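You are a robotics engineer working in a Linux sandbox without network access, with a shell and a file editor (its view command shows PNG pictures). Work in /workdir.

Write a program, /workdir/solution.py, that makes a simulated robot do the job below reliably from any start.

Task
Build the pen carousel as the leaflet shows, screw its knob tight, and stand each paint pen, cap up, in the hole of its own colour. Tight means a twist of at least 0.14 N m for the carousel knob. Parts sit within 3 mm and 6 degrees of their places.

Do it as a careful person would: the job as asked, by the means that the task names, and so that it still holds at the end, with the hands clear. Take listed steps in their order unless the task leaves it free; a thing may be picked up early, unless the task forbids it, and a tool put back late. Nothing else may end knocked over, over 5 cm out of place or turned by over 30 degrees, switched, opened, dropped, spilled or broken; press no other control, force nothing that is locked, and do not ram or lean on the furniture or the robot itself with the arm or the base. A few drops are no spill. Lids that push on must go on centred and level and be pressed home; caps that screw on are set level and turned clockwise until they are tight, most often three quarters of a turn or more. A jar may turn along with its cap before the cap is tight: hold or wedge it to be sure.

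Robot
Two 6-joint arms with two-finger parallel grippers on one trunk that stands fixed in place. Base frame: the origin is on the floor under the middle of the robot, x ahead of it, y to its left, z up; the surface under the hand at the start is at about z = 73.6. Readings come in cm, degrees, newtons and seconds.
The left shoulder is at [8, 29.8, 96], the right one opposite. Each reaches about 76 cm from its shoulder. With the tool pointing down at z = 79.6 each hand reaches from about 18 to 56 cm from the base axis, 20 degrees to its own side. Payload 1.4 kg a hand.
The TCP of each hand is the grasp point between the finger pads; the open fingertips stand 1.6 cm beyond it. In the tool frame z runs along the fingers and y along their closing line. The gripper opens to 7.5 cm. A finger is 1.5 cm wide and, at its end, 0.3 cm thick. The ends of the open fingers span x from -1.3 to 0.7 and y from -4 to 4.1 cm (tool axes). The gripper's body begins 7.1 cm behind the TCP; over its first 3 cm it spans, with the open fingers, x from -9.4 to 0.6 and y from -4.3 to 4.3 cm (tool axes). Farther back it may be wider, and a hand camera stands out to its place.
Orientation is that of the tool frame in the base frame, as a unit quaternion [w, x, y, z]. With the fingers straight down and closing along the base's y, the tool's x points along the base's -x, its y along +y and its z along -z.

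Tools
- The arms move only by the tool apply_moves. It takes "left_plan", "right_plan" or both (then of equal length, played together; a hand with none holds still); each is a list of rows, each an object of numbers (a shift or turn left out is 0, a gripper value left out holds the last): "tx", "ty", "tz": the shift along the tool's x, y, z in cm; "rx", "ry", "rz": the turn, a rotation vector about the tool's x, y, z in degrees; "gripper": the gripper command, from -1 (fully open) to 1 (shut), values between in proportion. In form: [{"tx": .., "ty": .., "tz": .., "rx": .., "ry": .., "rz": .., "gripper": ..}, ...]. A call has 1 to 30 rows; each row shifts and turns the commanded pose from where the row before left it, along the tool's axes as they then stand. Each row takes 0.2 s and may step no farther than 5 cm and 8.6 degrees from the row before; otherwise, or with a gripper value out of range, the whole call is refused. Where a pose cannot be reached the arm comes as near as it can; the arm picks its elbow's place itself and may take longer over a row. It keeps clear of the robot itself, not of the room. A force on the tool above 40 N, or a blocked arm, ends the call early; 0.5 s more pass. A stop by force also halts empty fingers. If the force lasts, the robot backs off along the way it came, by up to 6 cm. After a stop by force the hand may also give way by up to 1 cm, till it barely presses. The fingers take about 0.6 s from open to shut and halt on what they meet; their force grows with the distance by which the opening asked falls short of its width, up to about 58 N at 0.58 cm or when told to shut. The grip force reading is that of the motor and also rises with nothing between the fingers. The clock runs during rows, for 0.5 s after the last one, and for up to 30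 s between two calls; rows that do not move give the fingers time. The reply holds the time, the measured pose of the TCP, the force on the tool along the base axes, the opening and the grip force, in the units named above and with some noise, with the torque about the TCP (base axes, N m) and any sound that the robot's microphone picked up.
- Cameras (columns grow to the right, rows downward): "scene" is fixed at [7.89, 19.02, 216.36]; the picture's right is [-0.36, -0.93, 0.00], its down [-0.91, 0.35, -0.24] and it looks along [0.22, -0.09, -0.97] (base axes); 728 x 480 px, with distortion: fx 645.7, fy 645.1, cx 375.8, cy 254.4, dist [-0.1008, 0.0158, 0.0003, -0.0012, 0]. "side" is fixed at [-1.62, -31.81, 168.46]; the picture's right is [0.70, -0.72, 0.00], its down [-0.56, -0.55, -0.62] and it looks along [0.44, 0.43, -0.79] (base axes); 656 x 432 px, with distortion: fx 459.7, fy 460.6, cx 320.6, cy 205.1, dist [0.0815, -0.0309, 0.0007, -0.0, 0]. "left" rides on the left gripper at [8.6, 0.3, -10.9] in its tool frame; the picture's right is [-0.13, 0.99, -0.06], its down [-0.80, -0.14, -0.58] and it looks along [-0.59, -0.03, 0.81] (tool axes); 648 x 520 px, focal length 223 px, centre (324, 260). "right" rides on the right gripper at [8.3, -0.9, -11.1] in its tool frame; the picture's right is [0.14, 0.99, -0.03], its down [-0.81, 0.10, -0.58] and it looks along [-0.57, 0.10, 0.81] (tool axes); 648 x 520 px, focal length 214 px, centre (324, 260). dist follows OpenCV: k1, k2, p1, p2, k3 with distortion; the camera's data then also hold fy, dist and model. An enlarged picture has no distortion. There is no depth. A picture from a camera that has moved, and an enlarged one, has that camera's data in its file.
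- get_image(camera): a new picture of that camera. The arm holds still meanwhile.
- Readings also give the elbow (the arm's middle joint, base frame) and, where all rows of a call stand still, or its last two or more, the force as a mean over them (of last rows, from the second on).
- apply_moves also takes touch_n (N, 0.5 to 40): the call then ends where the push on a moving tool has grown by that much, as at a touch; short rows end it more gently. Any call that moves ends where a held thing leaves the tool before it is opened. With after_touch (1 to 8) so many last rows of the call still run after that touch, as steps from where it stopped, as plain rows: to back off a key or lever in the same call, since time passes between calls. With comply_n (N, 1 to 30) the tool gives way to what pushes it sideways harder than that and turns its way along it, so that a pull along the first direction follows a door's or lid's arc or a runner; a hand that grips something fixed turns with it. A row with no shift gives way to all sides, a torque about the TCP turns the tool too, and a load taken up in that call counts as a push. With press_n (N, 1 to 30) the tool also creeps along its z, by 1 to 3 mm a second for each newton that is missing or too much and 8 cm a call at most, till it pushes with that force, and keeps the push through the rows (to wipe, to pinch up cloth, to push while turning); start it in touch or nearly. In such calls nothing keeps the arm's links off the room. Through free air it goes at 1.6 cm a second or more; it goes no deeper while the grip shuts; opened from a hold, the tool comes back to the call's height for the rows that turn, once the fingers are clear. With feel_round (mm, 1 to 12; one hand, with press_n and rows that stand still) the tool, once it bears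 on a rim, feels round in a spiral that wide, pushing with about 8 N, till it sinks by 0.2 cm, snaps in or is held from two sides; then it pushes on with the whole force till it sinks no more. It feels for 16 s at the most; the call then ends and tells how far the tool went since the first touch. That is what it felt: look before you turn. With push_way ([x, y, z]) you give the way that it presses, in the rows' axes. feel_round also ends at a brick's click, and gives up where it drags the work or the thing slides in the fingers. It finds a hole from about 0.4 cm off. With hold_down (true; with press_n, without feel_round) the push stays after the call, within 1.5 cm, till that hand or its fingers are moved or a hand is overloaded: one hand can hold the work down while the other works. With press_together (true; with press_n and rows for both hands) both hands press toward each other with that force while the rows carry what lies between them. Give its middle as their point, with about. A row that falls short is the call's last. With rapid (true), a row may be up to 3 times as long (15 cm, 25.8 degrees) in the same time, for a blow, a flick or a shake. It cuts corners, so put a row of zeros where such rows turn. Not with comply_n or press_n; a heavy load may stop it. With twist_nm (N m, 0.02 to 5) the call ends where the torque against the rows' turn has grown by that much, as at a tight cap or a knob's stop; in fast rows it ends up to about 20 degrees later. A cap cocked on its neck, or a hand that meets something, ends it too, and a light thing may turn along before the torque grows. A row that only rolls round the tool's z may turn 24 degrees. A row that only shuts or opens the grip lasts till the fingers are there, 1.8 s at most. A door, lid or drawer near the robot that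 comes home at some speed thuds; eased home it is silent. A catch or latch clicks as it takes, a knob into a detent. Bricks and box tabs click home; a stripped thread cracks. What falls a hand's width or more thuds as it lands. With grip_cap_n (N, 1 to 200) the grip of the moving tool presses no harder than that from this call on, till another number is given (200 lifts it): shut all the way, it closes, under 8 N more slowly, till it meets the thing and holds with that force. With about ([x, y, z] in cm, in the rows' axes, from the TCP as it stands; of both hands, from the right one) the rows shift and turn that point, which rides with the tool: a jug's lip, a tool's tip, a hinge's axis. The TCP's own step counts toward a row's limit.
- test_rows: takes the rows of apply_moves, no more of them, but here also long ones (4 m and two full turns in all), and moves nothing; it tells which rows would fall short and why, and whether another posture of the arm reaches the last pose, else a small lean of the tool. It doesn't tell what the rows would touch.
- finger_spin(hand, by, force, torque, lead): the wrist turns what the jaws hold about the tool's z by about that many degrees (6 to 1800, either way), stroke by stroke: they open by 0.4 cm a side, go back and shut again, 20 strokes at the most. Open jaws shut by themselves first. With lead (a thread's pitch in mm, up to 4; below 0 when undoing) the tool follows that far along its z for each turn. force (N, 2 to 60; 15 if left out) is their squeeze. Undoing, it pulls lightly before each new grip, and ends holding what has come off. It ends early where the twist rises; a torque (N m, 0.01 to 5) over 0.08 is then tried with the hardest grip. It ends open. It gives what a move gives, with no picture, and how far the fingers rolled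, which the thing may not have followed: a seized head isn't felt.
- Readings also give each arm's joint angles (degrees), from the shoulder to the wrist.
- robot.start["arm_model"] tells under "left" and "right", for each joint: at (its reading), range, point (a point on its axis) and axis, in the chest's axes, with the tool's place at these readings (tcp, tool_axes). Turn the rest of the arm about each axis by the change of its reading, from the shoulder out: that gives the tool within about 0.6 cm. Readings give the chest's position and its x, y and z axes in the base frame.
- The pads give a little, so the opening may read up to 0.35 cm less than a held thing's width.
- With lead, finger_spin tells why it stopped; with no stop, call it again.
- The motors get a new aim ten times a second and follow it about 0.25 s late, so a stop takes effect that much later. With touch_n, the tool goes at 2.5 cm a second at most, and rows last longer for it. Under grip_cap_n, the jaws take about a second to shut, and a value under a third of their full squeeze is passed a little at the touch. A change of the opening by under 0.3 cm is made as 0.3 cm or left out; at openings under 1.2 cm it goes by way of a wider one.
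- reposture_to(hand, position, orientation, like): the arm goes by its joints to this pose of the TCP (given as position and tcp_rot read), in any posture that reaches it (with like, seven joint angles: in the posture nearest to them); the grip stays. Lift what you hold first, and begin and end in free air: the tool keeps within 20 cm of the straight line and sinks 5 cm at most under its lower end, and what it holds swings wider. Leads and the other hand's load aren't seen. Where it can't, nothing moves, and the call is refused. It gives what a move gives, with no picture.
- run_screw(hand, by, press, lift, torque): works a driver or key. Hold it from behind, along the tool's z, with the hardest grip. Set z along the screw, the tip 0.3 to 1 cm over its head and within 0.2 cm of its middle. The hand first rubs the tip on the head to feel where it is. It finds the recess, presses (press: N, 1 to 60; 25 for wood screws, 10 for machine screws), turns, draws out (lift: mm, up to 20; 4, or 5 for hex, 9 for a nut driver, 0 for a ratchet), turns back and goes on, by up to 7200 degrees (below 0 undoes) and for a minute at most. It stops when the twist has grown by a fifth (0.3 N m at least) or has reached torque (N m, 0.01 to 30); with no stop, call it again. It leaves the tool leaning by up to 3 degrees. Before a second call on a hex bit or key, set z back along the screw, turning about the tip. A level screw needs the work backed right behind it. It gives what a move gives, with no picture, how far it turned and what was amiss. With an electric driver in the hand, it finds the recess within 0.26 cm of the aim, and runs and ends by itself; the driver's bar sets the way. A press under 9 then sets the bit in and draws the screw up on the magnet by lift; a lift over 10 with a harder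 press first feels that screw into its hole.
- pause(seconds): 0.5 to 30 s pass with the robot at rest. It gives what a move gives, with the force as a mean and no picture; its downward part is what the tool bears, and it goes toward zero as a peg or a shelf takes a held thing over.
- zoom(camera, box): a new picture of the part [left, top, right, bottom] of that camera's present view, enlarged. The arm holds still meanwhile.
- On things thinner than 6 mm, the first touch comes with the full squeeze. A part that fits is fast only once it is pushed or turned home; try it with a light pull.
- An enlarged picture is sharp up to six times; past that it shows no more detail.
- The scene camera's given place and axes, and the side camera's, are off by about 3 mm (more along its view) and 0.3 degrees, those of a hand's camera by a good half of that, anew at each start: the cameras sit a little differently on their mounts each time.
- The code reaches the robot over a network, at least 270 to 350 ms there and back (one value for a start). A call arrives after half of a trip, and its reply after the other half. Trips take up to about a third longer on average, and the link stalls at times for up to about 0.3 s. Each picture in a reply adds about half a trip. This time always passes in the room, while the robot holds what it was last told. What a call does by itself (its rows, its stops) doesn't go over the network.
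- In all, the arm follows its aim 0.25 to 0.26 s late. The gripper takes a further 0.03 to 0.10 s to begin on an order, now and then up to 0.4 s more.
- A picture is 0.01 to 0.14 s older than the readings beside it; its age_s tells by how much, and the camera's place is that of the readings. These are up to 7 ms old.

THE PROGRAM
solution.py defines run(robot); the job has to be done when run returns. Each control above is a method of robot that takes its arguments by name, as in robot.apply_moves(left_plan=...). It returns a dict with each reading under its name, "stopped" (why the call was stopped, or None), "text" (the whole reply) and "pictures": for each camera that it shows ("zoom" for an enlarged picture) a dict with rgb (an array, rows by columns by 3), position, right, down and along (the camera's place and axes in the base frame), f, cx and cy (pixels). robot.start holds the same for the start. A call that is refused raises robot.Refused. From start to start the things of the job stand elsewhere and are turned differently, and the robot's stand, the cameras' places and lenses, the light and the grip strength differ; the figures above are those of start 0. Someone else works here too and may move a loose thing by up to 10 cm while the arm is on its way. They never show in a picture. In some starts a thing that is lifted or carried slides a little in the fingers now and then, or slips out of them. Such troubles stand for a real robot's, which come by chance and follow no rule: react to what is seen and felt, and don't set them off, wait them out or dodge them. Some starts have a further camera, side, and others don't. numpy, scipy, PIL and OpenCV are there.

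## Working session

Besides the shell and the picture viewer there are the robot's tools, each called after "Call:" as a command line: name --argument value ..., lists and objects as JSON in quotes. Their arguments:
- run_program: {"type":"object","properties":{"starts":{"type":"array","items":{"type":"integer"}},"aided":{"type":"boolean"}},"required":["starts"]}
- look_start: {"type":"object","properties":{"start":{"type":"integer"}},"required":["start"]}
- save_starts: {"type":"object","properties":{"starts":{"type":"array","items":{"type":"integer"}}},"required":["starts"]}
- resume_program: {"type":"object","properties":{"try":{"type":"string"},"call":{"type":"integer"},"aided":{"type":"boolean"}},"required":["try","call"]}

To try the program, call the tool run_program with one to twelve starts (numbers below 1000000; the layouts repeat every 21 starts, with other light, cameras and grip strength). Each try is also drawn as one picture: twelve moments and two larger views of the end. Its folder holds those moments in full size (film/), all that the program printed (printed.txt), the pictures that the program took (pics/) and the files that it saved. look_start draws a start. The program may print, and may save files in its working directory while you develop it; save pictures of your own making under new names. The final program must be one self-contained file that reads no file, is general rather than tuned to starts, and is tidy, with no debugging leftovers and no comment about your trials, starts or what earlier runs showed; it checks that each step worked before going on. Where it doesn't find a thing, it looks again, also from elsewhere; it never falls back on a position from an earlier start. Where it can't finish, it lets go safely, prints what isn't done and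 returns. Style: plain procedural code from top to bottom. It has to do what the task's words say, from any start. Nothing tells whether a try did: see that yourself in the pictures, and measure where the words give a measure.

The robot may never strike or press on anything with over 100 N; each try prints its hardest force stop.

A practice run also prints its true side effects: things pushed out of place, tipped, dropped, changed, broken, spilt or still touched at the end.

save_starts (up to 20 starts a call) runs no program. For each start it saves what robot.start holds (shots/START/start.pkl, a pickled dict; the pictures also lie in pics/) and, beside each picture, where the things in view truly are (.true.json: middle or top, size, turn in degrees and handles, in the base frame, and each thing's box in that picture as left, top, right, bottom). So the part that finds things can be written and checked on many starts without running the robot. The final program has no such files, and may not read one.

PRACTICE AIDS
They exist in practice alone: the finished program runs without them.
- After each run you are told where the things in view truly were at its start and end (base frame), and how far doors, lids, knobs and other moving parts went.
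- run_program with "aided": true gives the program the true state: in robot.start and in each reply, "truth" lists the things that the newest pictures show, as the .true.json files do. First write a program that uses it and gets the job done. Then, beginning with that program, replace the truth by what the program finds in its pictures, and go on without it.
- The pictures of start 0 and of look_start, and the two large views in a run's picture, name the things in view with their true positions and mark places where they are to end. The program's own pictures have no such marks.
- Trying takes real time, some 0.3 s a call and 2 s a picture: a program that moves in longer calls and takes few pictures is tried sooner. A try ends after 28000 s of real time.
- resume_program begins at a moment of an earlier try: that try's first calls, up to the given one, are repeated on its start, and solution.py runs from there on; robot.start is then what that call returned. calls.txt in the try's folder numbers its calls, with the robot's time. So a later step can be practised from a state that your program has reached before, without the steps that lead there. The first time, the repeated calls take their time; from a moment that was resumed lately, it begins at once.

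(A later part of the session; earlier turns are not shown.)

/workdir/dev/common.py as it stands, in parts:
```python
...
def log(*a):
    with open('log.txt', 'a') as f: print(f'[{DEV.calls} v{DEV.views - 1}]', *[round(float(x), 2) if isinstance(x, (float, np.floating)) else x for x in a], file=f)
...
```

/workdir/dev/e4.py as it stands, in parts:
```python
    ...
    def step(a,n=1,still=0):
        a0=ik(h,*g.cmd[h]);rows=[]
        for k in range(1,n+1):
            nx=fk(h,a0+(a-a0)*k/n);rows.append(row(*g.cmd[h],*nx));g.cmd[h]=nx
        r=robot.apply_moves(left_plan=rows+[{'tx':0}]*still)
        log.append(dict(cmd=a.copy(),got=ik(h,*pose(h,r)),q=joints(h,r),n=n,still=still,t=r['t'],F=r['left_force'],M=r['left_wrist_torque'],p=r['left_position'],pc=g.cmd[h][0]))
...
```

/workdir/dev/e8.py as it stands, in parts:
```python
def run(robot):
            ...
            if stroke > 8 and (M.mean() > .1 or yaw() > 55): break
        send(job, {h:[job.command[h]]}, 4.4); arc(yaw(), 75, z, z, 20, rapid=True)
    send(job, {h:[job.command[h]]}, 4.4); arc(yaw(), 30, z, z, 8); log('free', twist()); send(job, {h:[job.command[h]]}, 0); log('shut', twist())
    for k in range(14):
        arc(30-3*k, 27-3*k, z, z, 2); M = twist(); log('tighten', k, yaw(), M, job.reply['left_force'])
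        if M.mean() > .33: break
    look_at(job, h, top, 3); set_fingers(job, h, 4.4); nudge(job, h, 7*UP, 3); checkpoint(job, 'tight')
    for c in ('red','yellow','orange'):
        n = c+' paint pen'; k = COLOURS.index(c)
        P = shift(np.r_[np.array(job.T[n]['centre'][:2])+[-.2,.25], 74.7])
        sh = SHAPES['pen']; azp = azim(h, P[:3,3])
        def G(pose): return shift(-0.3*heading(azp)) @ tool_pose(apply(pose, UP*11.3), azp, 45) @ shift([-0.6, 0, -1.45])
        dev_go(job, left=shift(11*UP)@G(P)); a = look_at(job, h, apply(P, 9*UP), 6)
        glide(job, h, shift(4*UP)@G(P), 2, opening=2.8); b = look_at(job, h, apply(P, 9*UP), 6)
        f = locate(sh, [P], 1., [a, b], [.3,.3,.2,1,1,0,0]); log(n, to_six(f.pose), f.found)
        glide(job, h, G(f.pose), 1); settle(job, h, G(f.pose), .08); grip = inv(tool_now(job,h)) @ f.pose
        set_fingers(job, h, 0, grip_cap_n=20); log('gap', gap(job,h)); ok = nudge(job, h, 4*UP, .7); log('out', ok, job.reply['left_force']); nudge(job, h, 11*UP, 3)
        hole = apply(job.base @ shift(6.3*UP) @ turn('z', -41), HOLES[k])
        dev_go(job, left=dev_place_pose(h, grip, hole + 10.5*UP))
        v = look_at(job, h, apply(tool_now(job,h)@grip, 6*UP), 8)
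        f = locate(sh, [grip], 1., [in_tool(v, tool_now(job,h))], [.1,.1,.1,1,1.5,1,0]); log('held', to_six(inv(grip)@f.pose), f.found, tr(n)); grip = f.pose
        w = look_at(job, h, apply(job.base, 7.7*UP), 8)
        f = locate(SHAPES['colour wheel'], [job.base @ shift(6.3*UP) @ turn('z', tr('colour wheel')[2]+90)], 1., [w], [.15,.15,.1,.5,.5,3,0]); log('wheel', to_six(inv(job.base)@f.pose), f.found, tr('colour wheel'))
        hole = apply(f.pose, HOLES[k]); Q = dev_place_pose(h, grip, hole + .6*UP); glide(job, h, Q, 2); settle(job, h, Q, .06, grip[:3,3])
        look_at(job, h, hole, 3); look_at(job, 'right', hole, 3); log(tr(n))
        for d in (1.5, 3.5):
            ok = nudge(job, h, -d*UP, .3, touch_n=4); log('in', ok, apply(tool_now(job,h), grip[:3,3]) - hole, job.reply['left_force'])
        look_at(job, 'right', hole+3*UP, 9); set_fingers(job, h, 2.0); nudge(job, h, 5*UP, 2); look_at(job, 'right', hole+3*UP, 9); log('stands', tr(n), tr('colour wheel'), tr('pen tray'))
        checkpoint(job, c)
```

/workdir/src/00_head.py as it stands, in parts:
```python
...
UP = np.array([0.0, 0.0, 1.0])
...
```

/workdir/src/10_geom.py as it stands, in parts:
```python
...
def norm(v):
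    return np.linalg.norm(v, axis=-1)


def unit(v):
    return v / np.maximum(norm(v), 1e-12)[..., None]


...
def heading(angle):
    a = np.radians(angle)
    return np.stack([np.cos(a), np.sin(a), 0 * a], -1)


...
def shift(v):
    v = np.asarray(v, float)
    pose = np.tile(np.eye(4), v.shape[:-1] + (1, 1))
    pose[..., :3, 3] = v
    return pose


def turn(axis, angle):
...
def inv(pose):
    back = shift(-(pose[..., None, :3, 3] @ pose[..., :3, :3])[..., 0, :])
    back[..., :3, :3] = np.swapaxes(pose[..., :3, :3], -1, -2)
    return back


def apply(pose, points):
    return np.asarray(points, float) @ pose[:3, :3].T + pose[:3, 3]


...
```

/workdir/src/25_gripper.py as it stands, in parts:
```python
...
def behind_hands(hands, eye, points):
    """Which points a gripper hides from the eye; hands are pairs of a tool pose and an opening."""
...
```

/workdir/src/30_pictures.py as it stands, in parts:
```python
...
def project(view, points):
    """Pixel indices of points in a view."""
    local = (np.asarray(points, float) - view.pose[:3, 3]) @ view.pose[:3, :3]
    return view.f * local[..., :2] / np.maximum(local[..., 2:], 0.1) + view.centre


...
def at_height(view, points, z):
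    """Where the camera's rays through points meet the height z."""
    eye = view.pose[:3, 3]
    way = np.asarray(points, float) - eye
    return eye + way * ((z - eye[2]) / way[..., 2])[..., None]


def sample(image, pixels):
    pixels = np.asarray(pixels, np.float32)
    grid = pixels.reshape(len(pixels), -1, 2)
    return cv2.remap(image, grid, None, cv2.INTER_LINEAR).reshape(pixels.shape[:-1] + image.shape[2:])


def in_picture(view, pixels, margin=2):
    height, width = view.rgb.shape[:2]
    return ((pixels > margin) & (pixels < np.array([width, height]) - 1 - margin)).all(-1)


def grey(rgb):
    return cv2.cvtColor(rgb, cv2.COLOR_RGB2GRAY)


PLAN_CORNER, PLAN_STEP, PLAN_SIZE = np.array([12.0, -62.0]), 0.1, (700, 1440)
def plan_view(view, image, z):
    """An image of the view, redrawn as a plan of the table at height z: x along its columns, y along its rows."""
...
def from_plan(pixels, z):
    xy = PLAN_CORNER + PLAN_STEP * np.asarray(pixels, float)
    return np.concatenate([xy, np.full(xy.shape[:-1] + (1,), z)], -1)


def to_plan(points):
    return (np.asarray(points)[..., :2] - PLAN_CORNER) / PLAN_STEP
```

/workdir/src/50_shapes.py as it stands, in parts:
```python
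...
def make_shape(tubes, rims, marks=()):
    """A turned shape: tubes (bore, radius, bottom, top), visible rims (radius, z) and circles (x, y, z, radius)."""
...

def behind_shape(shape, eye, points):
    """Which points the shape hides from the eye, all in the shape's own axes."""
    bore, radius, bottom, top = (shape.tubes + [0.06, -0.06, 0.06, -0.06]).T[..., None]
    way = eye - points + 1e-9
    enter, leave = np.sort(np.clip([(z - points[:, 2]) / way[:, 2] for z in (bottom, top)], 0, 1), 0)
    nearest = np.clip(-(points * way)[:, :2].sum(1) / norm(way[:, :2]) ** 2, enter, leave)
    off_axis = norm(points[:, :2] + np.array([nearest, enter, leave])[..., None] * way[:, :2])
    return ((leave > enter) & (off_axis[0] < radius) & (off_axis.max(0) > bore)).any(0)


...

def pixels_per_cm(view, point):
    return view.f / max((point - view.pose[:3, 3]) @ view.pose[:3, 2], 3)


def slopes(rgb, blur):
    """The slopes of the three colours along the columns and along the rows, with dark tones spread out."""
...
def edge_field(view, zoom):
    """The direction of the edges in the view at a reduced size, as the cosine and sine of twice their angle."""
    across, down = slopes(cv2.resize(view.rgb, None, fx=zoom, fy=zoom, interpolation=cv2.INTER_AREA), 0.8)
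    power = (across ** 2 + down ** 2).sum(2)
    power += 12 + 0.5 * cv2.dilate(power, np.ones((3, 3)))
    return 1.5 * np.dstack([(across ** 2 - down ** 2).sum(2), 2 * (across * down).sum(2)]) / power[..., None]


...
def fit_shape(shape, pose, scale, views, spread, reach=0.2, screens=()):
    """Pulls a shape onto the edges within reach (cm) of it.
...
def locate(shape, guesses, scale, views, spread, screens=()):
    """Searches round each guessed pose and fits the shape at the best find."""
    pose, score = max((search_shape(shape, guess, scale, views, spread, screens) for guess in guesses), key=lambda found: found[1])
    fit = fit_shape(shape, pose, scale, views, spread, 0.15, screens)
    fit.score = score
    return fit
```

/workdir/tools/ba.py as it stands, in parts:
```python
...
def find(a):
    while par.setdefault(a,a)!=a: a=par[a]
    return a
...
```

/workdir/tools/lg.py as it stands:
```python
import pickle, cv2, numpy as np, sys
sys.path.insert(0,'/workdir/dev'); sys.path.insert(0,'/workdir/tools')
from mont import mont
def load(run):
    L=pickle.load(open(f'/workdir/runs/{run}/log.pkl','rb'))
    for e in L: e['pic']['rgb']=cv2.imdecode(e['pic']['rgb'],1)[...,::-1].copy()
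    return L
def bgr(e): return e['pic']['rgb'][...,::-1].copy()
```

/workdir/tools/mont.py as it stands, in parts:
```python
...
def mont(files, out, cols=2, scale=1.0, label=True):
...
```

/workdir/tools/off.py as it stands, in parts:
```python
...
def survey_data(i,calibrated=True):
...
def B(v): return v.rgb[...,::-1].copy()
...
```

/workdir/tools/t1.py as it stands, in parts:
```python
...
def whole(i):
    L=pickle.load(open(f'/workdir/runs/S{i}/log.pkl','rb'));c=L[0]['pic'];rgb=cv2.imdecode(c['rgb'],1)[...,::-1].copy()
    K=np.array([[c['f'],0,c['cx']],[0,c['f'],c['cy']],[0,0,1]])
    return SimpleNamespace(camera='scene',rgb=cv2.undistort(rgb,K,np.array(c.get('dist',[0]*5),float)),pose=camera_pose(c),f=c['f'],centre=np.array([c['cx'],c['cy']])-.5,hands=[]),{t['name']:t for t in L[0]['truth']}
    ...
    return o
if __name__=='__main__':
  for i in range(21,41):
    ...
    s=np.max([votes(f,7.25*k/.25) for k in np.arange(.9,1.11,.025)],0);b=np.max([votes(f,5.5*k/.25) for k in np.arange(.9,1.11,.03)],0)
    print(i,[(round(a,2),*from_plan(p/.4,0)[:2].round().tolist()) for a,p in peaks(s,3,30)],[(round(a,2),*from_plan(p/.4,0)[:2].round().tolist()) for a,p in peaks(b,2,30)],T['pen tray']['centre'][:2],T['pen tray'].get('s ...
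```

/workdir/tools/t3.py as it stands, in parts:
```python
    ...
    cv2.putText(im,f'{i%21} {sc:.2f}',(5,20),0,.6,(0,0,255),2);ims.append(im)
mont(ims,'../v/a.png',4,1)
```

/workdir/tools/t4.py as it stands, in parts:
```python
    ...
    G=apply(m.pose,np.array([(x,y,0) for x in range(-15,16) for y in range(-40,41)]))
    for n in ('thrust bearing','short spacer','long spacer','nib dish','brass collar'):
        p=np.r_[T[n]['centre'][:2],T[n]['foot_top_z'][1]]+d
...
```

```bash
cd /workdir; cat > src/55_parts.py <<'E'


# ---------------------------------------------------------------- the parts, at their nominal size

COLOURS = ["red", "orange", "yellow", "green", "teal", "blue", "purple", "pink", "brown", "black", "grey", "white"]
PENS = [colour + " pen" for colour in COLOURS]
HOLES = 5.78 * heading(-30.0 * np.arange(12)) + 1.4 * UP
RACK_HOLES = np.array([(x, y, 0.35) for x in (-5, 0, 5) for y in (-2.5, 2.5)])
BORE, SPINDLE_TOP, PEN_SEAT, RACK_TOP, MAT_THICKNESS = 0.55, 15.4, 3.2, 3.0, 1.15

# The leaflet's order, and how high above the mat each part comes to rest.
SEATS = {"thrust bearing": 1.6, "pen tray": 2.6, "short spacer": 4.8, "colour wheel": 6.4, "long spacer": 9.2,
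         "nib dish": 11.8, "brass collar": 13.4, "knob": 14.4}


def ring_shape(radius, height, *rims):
    rounded = [(radius - 0.02, 0.025), (radius - 0.02, height - 0.02), (BORE + 0.1, 0), (BORE + 0.1, height)]
    return make_shape([(BORE, radius - 0.005, 0, height)], rounded + list(rims))


SHAPES = {
    "base": make_shape([(0, 5.47, 0.2, 0.8), (0, 0.5, 1.6, 14.3), (0, 0.29, 14.3, SPINDLE_TOP)],
                       [(5.47, 0.2), (5.47, 0.8), (0.2, SPINDLE_TOP)]),
    "thrust bearing": ring_shape(1.51, 1.0, (1.51, 0.68), (1.51, 0.35)),
    "pen tray": make_shape([(BORE, 7.22, 0, 0.6), (6.82, 7.22, 0.6, 1.0), (BORE, 1.4, 0.6, 2.2)],
                           [(7.14, 0.1), (7.14, 1.0), (6.82, 1.0), (6.82, 0.6), (1.4, 0.6), (1.38, 2.17), (0.53, 2.1)]),
    "short spacer": ring_shape(1.0, 1.6),
    "colour wheel": make_shape([(BORE, 7.3, 0, 1.4), (BORE, 1.4, 1.4, 2.8)],
                               [(7.3, 0), (7.3, 1.33), (2.4, 1.4), (1.4, 1.4), (1.38, 2.77), (0.53, 2.68)],
                               [(*hole, radius) for hole in HOLES for radius in (0.85, 1.27)]),
    "long spacer": ring_shape(1.0, 2.6),
    "nib dish": make_shape([(BORE, 1.0, 0, 1.6), (2.42, 2.7, 0.8, 1.6)],
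                           [(2.7, 0.8), (2.7, 1.6), (2.42, 1.6), (1.0, 1.6), (BORE + 0.1, 1.6)]),
    "brass collar": ring_shape(0.9, 1.0),
    "knob": make_shape([(0, 1.0, 0, 0.6), (0, 1.48, 0.6, 1.9), (0, 1.2, 1.9, 2.2)], [(0.98, 0), (1.45, 0.6), (1.46, 1.9), (1.2, 2.2)]),
    **dict.fromkeys(PENS, make_shape([(0, 0.6, 0, 13.5)], [(0.58, 0), (0.6, 9.5), (0.6, 12.3), (0.56, 13.5)])),
}

# The colours of the parts against the grey mat, as logarithms: brightness, red over blue, green over both.
TINTS = {"thrust bearing": (0.2, 0, -0.05), "pen tray": (0.05, 0.8, 0.1), "short spacer": (-0.85, 0, -0.05),
         "colour wheel": (0.05, 0.7, 0.1), "long spacer": (-0.85, 0, -0.05), "nib dish": (0.2, 0.05, -0.05),
         "brass collar": (-0.35, 1.0, 0.25), "knob": (-0.85, 0, -0.05)}
PEN_TINTS = np.zeros((12, 3))
E
python3 - <<'E'
s=open('/workdir/src/50_shapes.py').read()
s=s.replace('''def behind_shape(''','''def line_shape(*chains):
    """A shape of straight edges, each chain a list of corners."""
    starts, ends = np.vstack([c[:-1] for c in chains]), np.vstack([c[1:] for c in chains])
    count = 160 // len(starts)
    return SimpleNamespace(points=np.linspace(starts, ends, count + 2, axis=1)[:, 1:-1].reshape(-1, 3),
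                           tangents=np.repeat(unit(ends - starts), count, 0), tubes=np.zeros((0, 4)), height=0)


def behind_shape(''',1)
open('/workdir/src/50_shapes.py','w').write(s)
s=open('/workdir/src/30_pictures.py').read()
s=s.replace('''def grey(rgb):''','''def altered(view, **changes):
    return SimpleNamespace(**{**vars(view), **changes})


def pixels_per_cm(view, point):
    return view.f / max((point - view.pose[:3, 3]) @ view.pose[:3, 2], 3)


def nearest_views(views, point, radius, count):
    """Cut-outs round a point from the views that show it largest."""
    cuts = []
    for view in sorted(views, key=lambda v: norm(v.pose[:3, 3] - point) / v.f):
        middle, half = project(view, point), (1.3 * radius + 1.5) * pixels_per_cm(view, point)
        if len(cuts) < count and in_picture(view, middle, half / 3) and not behind_hands(view.hands, view.pose[:3, 3], point[None])[0]:
            low, high = np.maximum(middle - half, 0).astype(int), (middle + half).astype(int)
            cuts.append(altered(view, rgb=view.rgb[low[1]:high[1], low[0]:high[0]].copy(), centre=view.centre - low))
    return cuts


def grey(rgb):''',1)
open('/workdir/src/30_pictures.py','w').write(s)
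s=open('/workdir/src/50_shapes.py').read()
s=s.replace('''def pixels_per_cm(view, point):
    return view.f / max((point - view.pose[:3, 3]) @ view.pose[:3, 2], 3)


''','')
open('/workdir/src/50_shapes.py','w').write(s)
E
cat > src/60_find.py <<'E'


# ---------------------------------------------------------------- finding things

def middle_of(job, name, pose):
    return apply(pose, UP * job.scale * SHAPES[name].height / 2)


def size_of(job, name):
    return job.scale * np.hypot(SHAPES[name].radius, SHAPES[name].height / 2)


def off_mat(job, points):
    """How far points lie outside the mat's outline; negative within it."""
    local = apply(inv(job.mat), points)[..., :2]
    return (np.concatenate([local, -local], -1) - job.mat_edges).max(-1)


def mat_grid(job, step, margin):
    xs, ys = (np.arange(-job.mat_edges[k + 2] - margin, job.mat_edges[k] + margin, step) for k in (0, 1))
    return apply(job.mat, np.dstack([*np.meshgrid(xs, ys), np.zeros((len(ys), len(xs)))]))


def tints(job, view, points):
    """The colours at points against that of the mat (see TINTS); NaN outside the picture."""
    mat, pixels = project(view, mat_grid(job, 2, -1)), project(view, points)
    mat = mat[in_picture(view, mat)]
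    ground = np.median(sample(view.rgb, mat) if len(mat) > 40 else view.rgb[::8, ::8].reshape(-1, 3), 0)
    found = np.log(sample(view.rgb, pixels) / (ground + 1) + 0.1) @ [[1 / 3, 1, -0.5], [1 / 3, 0, 1], [1 / 3, -1, -0.5]]
    return np.where(in_picture(view, pixels)[..., None], found, np.nan)


def peaks(score, count, apart):
    """The highest values of an image and their pixels."""
    score, found = score.copy(), []
    for _ in range(count):
        _, value, _, pixel = cv2.minMaxLoc(score)
        found.append((value, np.array(pixel)))
        cv2.circle(score, pixel, int(apart), -9, -1)
    return found


def round_spots(view, radii, z, count):
    """The best circles of each radius that a view shows at height z, as (score, radius, middle)."""
    zoom = min(1, 2.5 / min(radii))
    near = np.zeros(PLAN_SIZE[::-1], np.uint8)
    cv2.circle(near, to_plan(view.pose[:3, 3]).astype(int).tolist(), int(1.5 * (view.pose[2, 3] - z) / PLAN_STEP), 1, -1)
    plan = plan_view(view, view.rgb, z)
    x, y, w, h = cv2.boundingRect(near * plan[..., 1])
    if min(w, h) < 40:
        return []
    field, spots = edge_field(SimpleNamespace(rgb=plan[y:y + h, x:x + w]), zoom), []
    for radius in radii:
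        size = radius * zoom / PLAN_STEP
        down, across = np.mgrid[-int(size) - 3:int(size) + 4, -int(size) - 3:int(size) + 4]
        ring = np.exp(-2 * (np.hypot(across, down) - size) ** 2 + 2j * np.arctan2(down, across))
        votes = (cv2.filter2D(field[..., 0], -1, ring.real) + cv2.filter2D(field[..., 1], -1, ring.imag)) / np.float32(np.abs(ring).sum())
        spots += [(score, radius, from_plan((pixel + 0.5) / zoom - 0.5 + [x, y], z)) for score, pixel in peaks(votes, count, size)]
    return spots


def find_base(job, views):
    """Finds the carousel's base roughly, as the best dark disc of its size, and the mat round it."""
    spots = []
    for view in views:
        for score, radius, middle in round_spots(view, SHAPES["base"].radius * np.arange(0.88, 1.13, 0.03), job.mat_z + 0.8, 2):
            inside, outside = (np.median(sample(view.rgb[..., 0], project(view, middle + share * radius * heading(np.arange(0, 360, 10)))))
                               for share in (0.7, 1.2))
            spots.append((score * (inside < 0.9 * outside), radius, middle))
    score, radius, middle = max(spots, key=lambda spot: spot[0], default=(0, 0, 0))
    if score < 0.55:
        return False
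    job.scale, job.base = radius / SHAPES["base"].radius, shift(middle - 0.8 * UP)
    border = line_shape(np.array([(1, 1, 0), (-1, 1, 0), (-1, -1, 0), (1, -1, 0), (1, 1, 0)]) * [*job.mat_edges[:2], 0])
    guesses = job.base @ turn("z", np.arange(-42, 43, 6)) @ shift([-3, 0, 0])
    job.mat = locate(border, guesses, 1, [hues(view) for view in views], [0.4, 0.4, 0, 0, 0, 1.6, 0]).pose
    return True


def hues(view):
    """A view with its shadows taken out."""
    return altered(view, rgb=np.uint8(np.clip(200.0 * (view.rgb + 5.0) / (view.rgb.mean(2, keepdims=True) + 5) - 100, 0, 255)))


def measure_base(job, views):
    """Measures the base, the parts' size, and the mat's height and edges."""
    shape = SHAPES["base"]
    near = nearest_views(views, apply(job.base, 6 * UP), 9, 8)
    fit = locate(shape, [job.base], job.scale, near, [0.6, 0.6, 0.7, 0.3, 0.3, 0, 0.02])
    fit = fit_shape(shape, fit.pose, fit.scale, near, [0.3, 0.3, 0.3, 1, 1, 0, 0.02])
    job.mat = fit.pose @ inv(job.base) @ job.mat
    job.base, job.scale, job.mat_z = fit.pose, fit.scale, fit.pose[2, 3]
    from_above = [hues(view) for view in views if view.camera == "scene"]
    for k in range(4):
        edge = line_shape(np.array([(0, -1, 0), (0, 1, 0)]) * job.mat_edges[k - 1])
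        guess = job.mat @ turn("z", 90 * k) @ shift([job.mat_edges[k], 0, 0])
        job.mat_edges[k] += (inv(guess) @ locate(edge, [guess], 1, from_above, [0.7, 0.7, 0, 0, 0, 0.3, 0]).pose)[0, 3]
    return fit.found.mean() > 0.4


def resting_poses(job, name, view, spot, tipped):
    """The ways that a part seen at a spot may rest there, on the mat or beside it."""
    radius, height = job.scale * SHAPES[name].radius, job.scale * SHAPES[name].height
    beyond = off_mat(job, spot)
    floor = apply(job.mat, apply(inv(job.mat), spot) * [1, 1, 0])[2]
    floors = [floor] * bool(beyond < 0.7) + [floor - MAT_THICKNESS] * bool(beyond > 0)
    rests = [(z, 0, way) for z in floors for way in ((0, 10, 20) if name == "colour wheel" else (0,))]
    if tipped:
        two_sided = name in ("knob", "nib dish")
        rests = [(z, 90, way) for z in floors for way in range(0, 360 if two_sided else 180, 30)]
        rests += [(z, 180, 0) for z in floors if two_sided]
        rests += [(floor - MAT_THICKNESS, 25, way) for way in range(0, 360, 45) if abs(beyond) < radius]
    poses = []
    for z, tilt, way in rests:
        rise = height / 2 * abs(np.cos(np.radians(tilt))) + radius * np.sin(np.radians(tilt))
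        middle = at_height(view, spot, z + 1.4 * rise) - 0.4 * rise * UP
        poses.append(shift(middle) @ turn("z", way) @ turn("y", tilt) @ shift(-height / 2 * UP))
    return poses


def likely_spots(job, name, views, count):
    """Round spots of a part's size and colour that no known thing accounts for, each with the view that shows it."""
    shape, spots = SHAPES[name], []
    for view in views:
        for score, radius, middle in round_spots(view, [job.scale * shape.radius], job.mat_z + 1.2, 12):
            tint = np.median(np.nan_to_num(tints(job, view, middle + (radius - 0.25) * heading(np.arange(0, 360, 10)))), 0)
            if off_mat(job, middle) < 14:
                spots.append((score - 0.5 * max(0, norm((tint - TINTS[name]) * [0.7, 1, 1]) - 0.25), middle, view))
    taken = [(middle_of(job, other, pose), size_of(job, other)) for other, pose in job.poses.items() if other in SEATS]
    taken += [(job.base[:3, 3], 3)] + [(apply(rack, hole), 2) for rack in job.racks for hole in job.scale * RACK_HOLES]
    chosen = []
    for score, middle, view in sorted(spots, key=lambda spot: -spot[0]):
        if score > 0.25 and len(chosen) < count and all(norm((middle - place)[:2]) > room for place, room in taken):
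            chosen.append((middle, view))
            taken.append((middle, 1.2 * shape.radius))
    return chosen


def find_parts(job, names, from_above, views):
    """Looks for parts in the views from above, tells them apart by their shape in all views, and notes their poses."""
    spots = {name: likely_spots(job, name, from_above, 5) for name in names}
    finds = []
    for tipped in (False, True):
        for name in names:
            for spot, view in spots[name] if name not in job.poses and not (tipped and size_of(job, name) > 5) else ():
                near, guesses = nearest_views(views, spot, size_of(job, name), 6), resting_poses(job, name, view, spot, tipped)
                if near and all(norm((spot - pose[:3, 3])[:2]) > 1.5 for pose in job.poses.values()):
                    spread = [0.35, 0.35, 0.2, 5, 5, 8, 0] if tipped else [0.35, 0.35, 0.1, 0.3, 0.3, 3 * (name == "colour wheel"), 0]
                    fit = locate(SHAPES[name], guesses, job.scale, near, spread)
                    finds.append(((fit.score + fit.found.mean()) / 2, name, fit.pose))
        for merit, name, pose in sorted(finds, key=lambda find: -find[0]):
            free = all(norm(middle_of(job, name, pose) - middle_of(job, *other)) > 1.6 for other in job.poses.items())
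            if name not in job.poses and free and merit > (0.3 if tipped else 0.5):
                job.poses[name] = pose
    return finds


def upright_pen_votes(job, views, feet):
    """How well the views show the two flanks of a standing pen above each of the points."""
    total, count = np.zeros(feet.shape[:2], np.float32), np.full(feet.shape[:2], 20, np.float32)
    for view in views:
        field = edge_field(view, 1)
        way = feet - view.pose[:3, 3]
        flank = 0.6 * job.scale * unit(np.cross(way, UP))
        for low, high in ((project(view, feet + side + 6 * UP), project(view, feet + side + 13 * job.scale * UP)) for side in (flank, -flank)):
            ax, ay = np.moveaxis(unit(high - low), -1, 0)
            seen = in_picture(view, low) & in_picture(view, high) & (norm(way) < 0.22 * view.f) & (norm(high - low) > 12)
            for pixels in np.linspace(low, high, 5):
                edges = sample(field, pixels)
                total += seen * (edges[..., 0] * (ay ** 2 - ax ** 2) - edges[..., 1] * 2 * ax * ay)
                count += seen
    return total / count


def find_pens(job, views):
    """Finds the two racks by their rows of pens, and tells the pens apart by their colours."""
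    feet = mat_grid(job, 0.2, 3)
    votes = cv2.GaussianBlur(upright_pen_votes(job, views, feet), (0, 0), 0.7)
    racks = []
    for angle in np.arange(0, 180, 1.5):
        steps = apply(turn("z", angle), job.scale * RACK_HOLES / 0.2)
        score = np.mean([cv2.warpAffine(votes, np.c_[np.eye(2), step[:2]], votes.shape[::-1]) for step in steps], 0)
        racks += [(value, feet[y, x], angle) for value, (x, y) in peaks(score, 2, 80)]
    racks.sort(key=lambda rack: -rack[0])
    racks = [racks[0], next(rack for rack in racks if norm(rack[1] - racks[0][1]) > 15)]
    job.racks = [shift(middle - job.mat[:3, 3]) @ job.mat @ turn("z", angle) for _, middle, angle in racks]
    poses = np.vstack([rack @ shift(job.scale * RACK_HOLES) for rack in job.racks])
    painted = poses[:, None, :3, 3] + job.scale * np.outer([7, 8.5, 12.9, 13.2], UP)
    seen = np.nanmedian([tints(job, view, painted) for view in views], (0, 2))
    return [r[0] for r in racks], poses, seen, votes
E
cd tools; cat > t5.py <<'E'
from off import *
from t1 import whole
import warnings
def prep(i):
    v,T=whole(i);job,V,T=survey_data(i);V=[v for v in V if v.tag in('tile','cal') or (v.tag=='base' and v.camera!='scene')]
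    job.mat_z=75.2;job.mat_edges=np.array([16.4,40.8,16.4,40.8]);job.poses={};job.racks=[]
    t=time.time();a=find_base(job,[v]);b=measure_base(job,V)
    print(i,a,b,job.mat_edges,round(job.scale/(T['pen tray']['size'][0]/14.4),3),round(time.time()-t,1),end=' ')
    return job,V,T
if __name__=='__main__':
  O={};ims=[]
  for i in range(21,41):
    job,V,T=prep(i);t=time.time()
    s,P,c,votes=find_pens(job,[v for v in V if v.tag!='base']);E=[]
    for n in PENS:
        if (t_:=T.get(n.replace(' pen',' paint pen'))):
            d=P[:,:2,3]-t_['centre'][:2];k=norm(d).argmin();E.append(d[k])
    print(np.array(s),np.mean(E,0),np.std(E,0),round(time.time()-t,1));O[i]=(job,P,c,T);ims.append(np.dstack([np.uint8(np.clip(votes*400,0,255)).T[::-1,::-1]]*3))
  pickle.dump(O,open('pens.pkl','wb'));mont(ims,'../v/a.png',4,1)
E
python3 t5.py
```

```text
21 True True [16.88 40.79 16.53 40.76] 1.017 2.6 [0.32 0.26] [-0.31  0.13] [0.13 0.12] 2.7
22 True True [16.18 41.11 16.26 41.34] 0.999 2.5 [0.33 0.26] [-0.48 -0.06] [0.05 0.1 ] 2.3
23 True True [17.36 39.38 16.59 41.18] 0.999 2.4 [0.37 0.29] [-0.22 -0.04] [0.11 0.06] 2.4
24 True True [17.28 40.95 16.61 42.85] 1.026 2.4 [0.3  0.27] [-0.    0.02] [0.16 0.13] 2.5
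25 True True [15.79 41.56 16.52 39.68] 1.005 2.7 [0.35 0.31] [-0.6  -0.31] [0.13 0.07] 2.5
26 True True [17.08 39.47 16.53 40.81] 1.006 2.6 [0.34 0.26] [-0.88 -0.31] [0.26 0.07] 2.5
27 True True [16.26 41.08 16.47 40.97] 1.027 2.6 [0.27 0.27] [-0.09 -0.32] [0.19 0.12] 2.5
28 True True [16.54 40.65 16.56 40.42] 1.021 2.6 [0.27 0.24] [-0.58 -0.24] [0.18 0.13] 2.3
29 True True [16.05 39.88 16.61 39.96] 1.001 2.6 [0.33 0.33] [-0.71  0.17] [0.13 0.06] 2.3
30 True True [15.47 41.43 16.76 39.73] 0.999 2.8 [0.33 0.32] [0.38 0.32] [0.18 0.13] 2.5
31 True True [16.36 39.16 16.53 40.81] 1.002 2.7 [0.28 0.26] [0.45 0.06] [0.19 0.07] 2.6
32 True True [16.96 39.08 16.69 41.08] 1.002 2.6 [0.31 0.28] [ 0.21 -0.13] [0.07 0.07] 2.5
33 True True [15.79 39.11 16.47 41.57] 0.998 2.6 [0.31 0.31] [ 0.51 -0.09] [0.11 0.06] 2.3
34 True True [15.68 39.76 16.68 41.28] 1.002 2.6 [0.31 0.27] [0.02 0.18] [0.1 0.1] 2.4
35 True True [15.54 40.44 15.96 40.83] 1.022 2.5 [0.26 0.25] [-0.54 -0.08] [0.2  0.09] 2.4
36 True True [15.69 39.87 16.67 41.18] 1.002 2.8 [0.34 0.23] [-0.51 -0.5 ] [0.2  0.05] 2.4
37 True True [15.61 40.   16.64 40.77] 1.002 2.5 [0.32 0.29] [-0.54 -0.02] [0.15 0.06] 2.3
38 True True [16.64 40.42 16.76 41.02] 1.001 2.6 [0.33 0.31] [ 0.18 -0.29] [0.1  0.05] 2.3
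39 True True [15.92 41.11 15.97 41.32] 1.029 2.7 [0.3  0.27] [ 0.11 -0.33] [0.16 0.1 ] 2.3
40 True True [16.93 40.34 16.46 41.54] 1.001 2.7 [0.35 0.29] [ 0.13 -0.03] [0.04 0.05] 2.5
```

View /workdir/v/a.png

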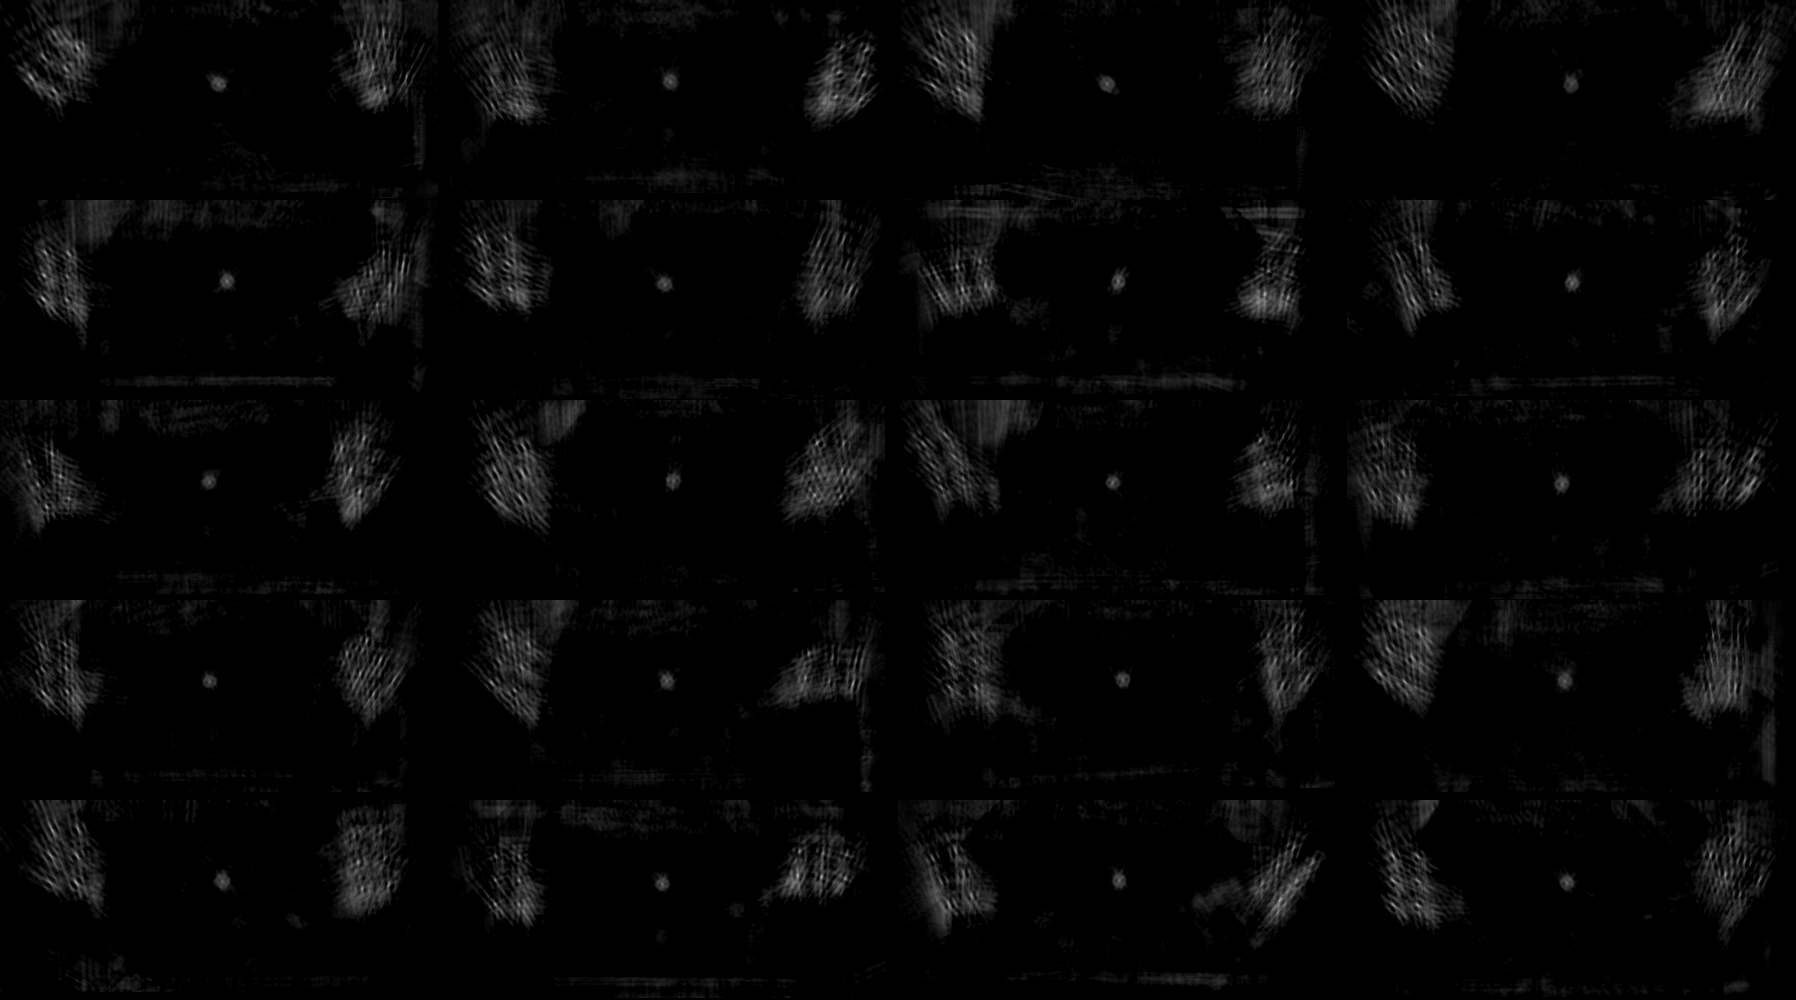

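```bash
cd /workdir/tools; cat > t6.py <<'E'
from off import *
O=pickle.load(open('pens.pkl','rb'));ims=[]
for i in (23,24,26,30,31,33):
    job=O[i][0];_,V,T=survey_data(i)
    Y,X=np.meshgrid(np.arange(46,-46,-.1),np.arange(20,-20,-.1));G=apply(job.mat,np.dstack([X,Y,0*X]));im=np.zeros(X.shape+(3,),np.uint8)
    for v in V:
        if v.tag=='tile': u=project(v,G);m=in_picture(v,u);im[m]=sample(B(v),u)[m]
    im[(abs(off_mat(job,G))<.05)&((X+Y)%1<.4)]=(0,0,255);ims.append(im)
mont(ims,'../v/a.png',2,1)
E
python3 t6.py
```

```text
(no output)
```

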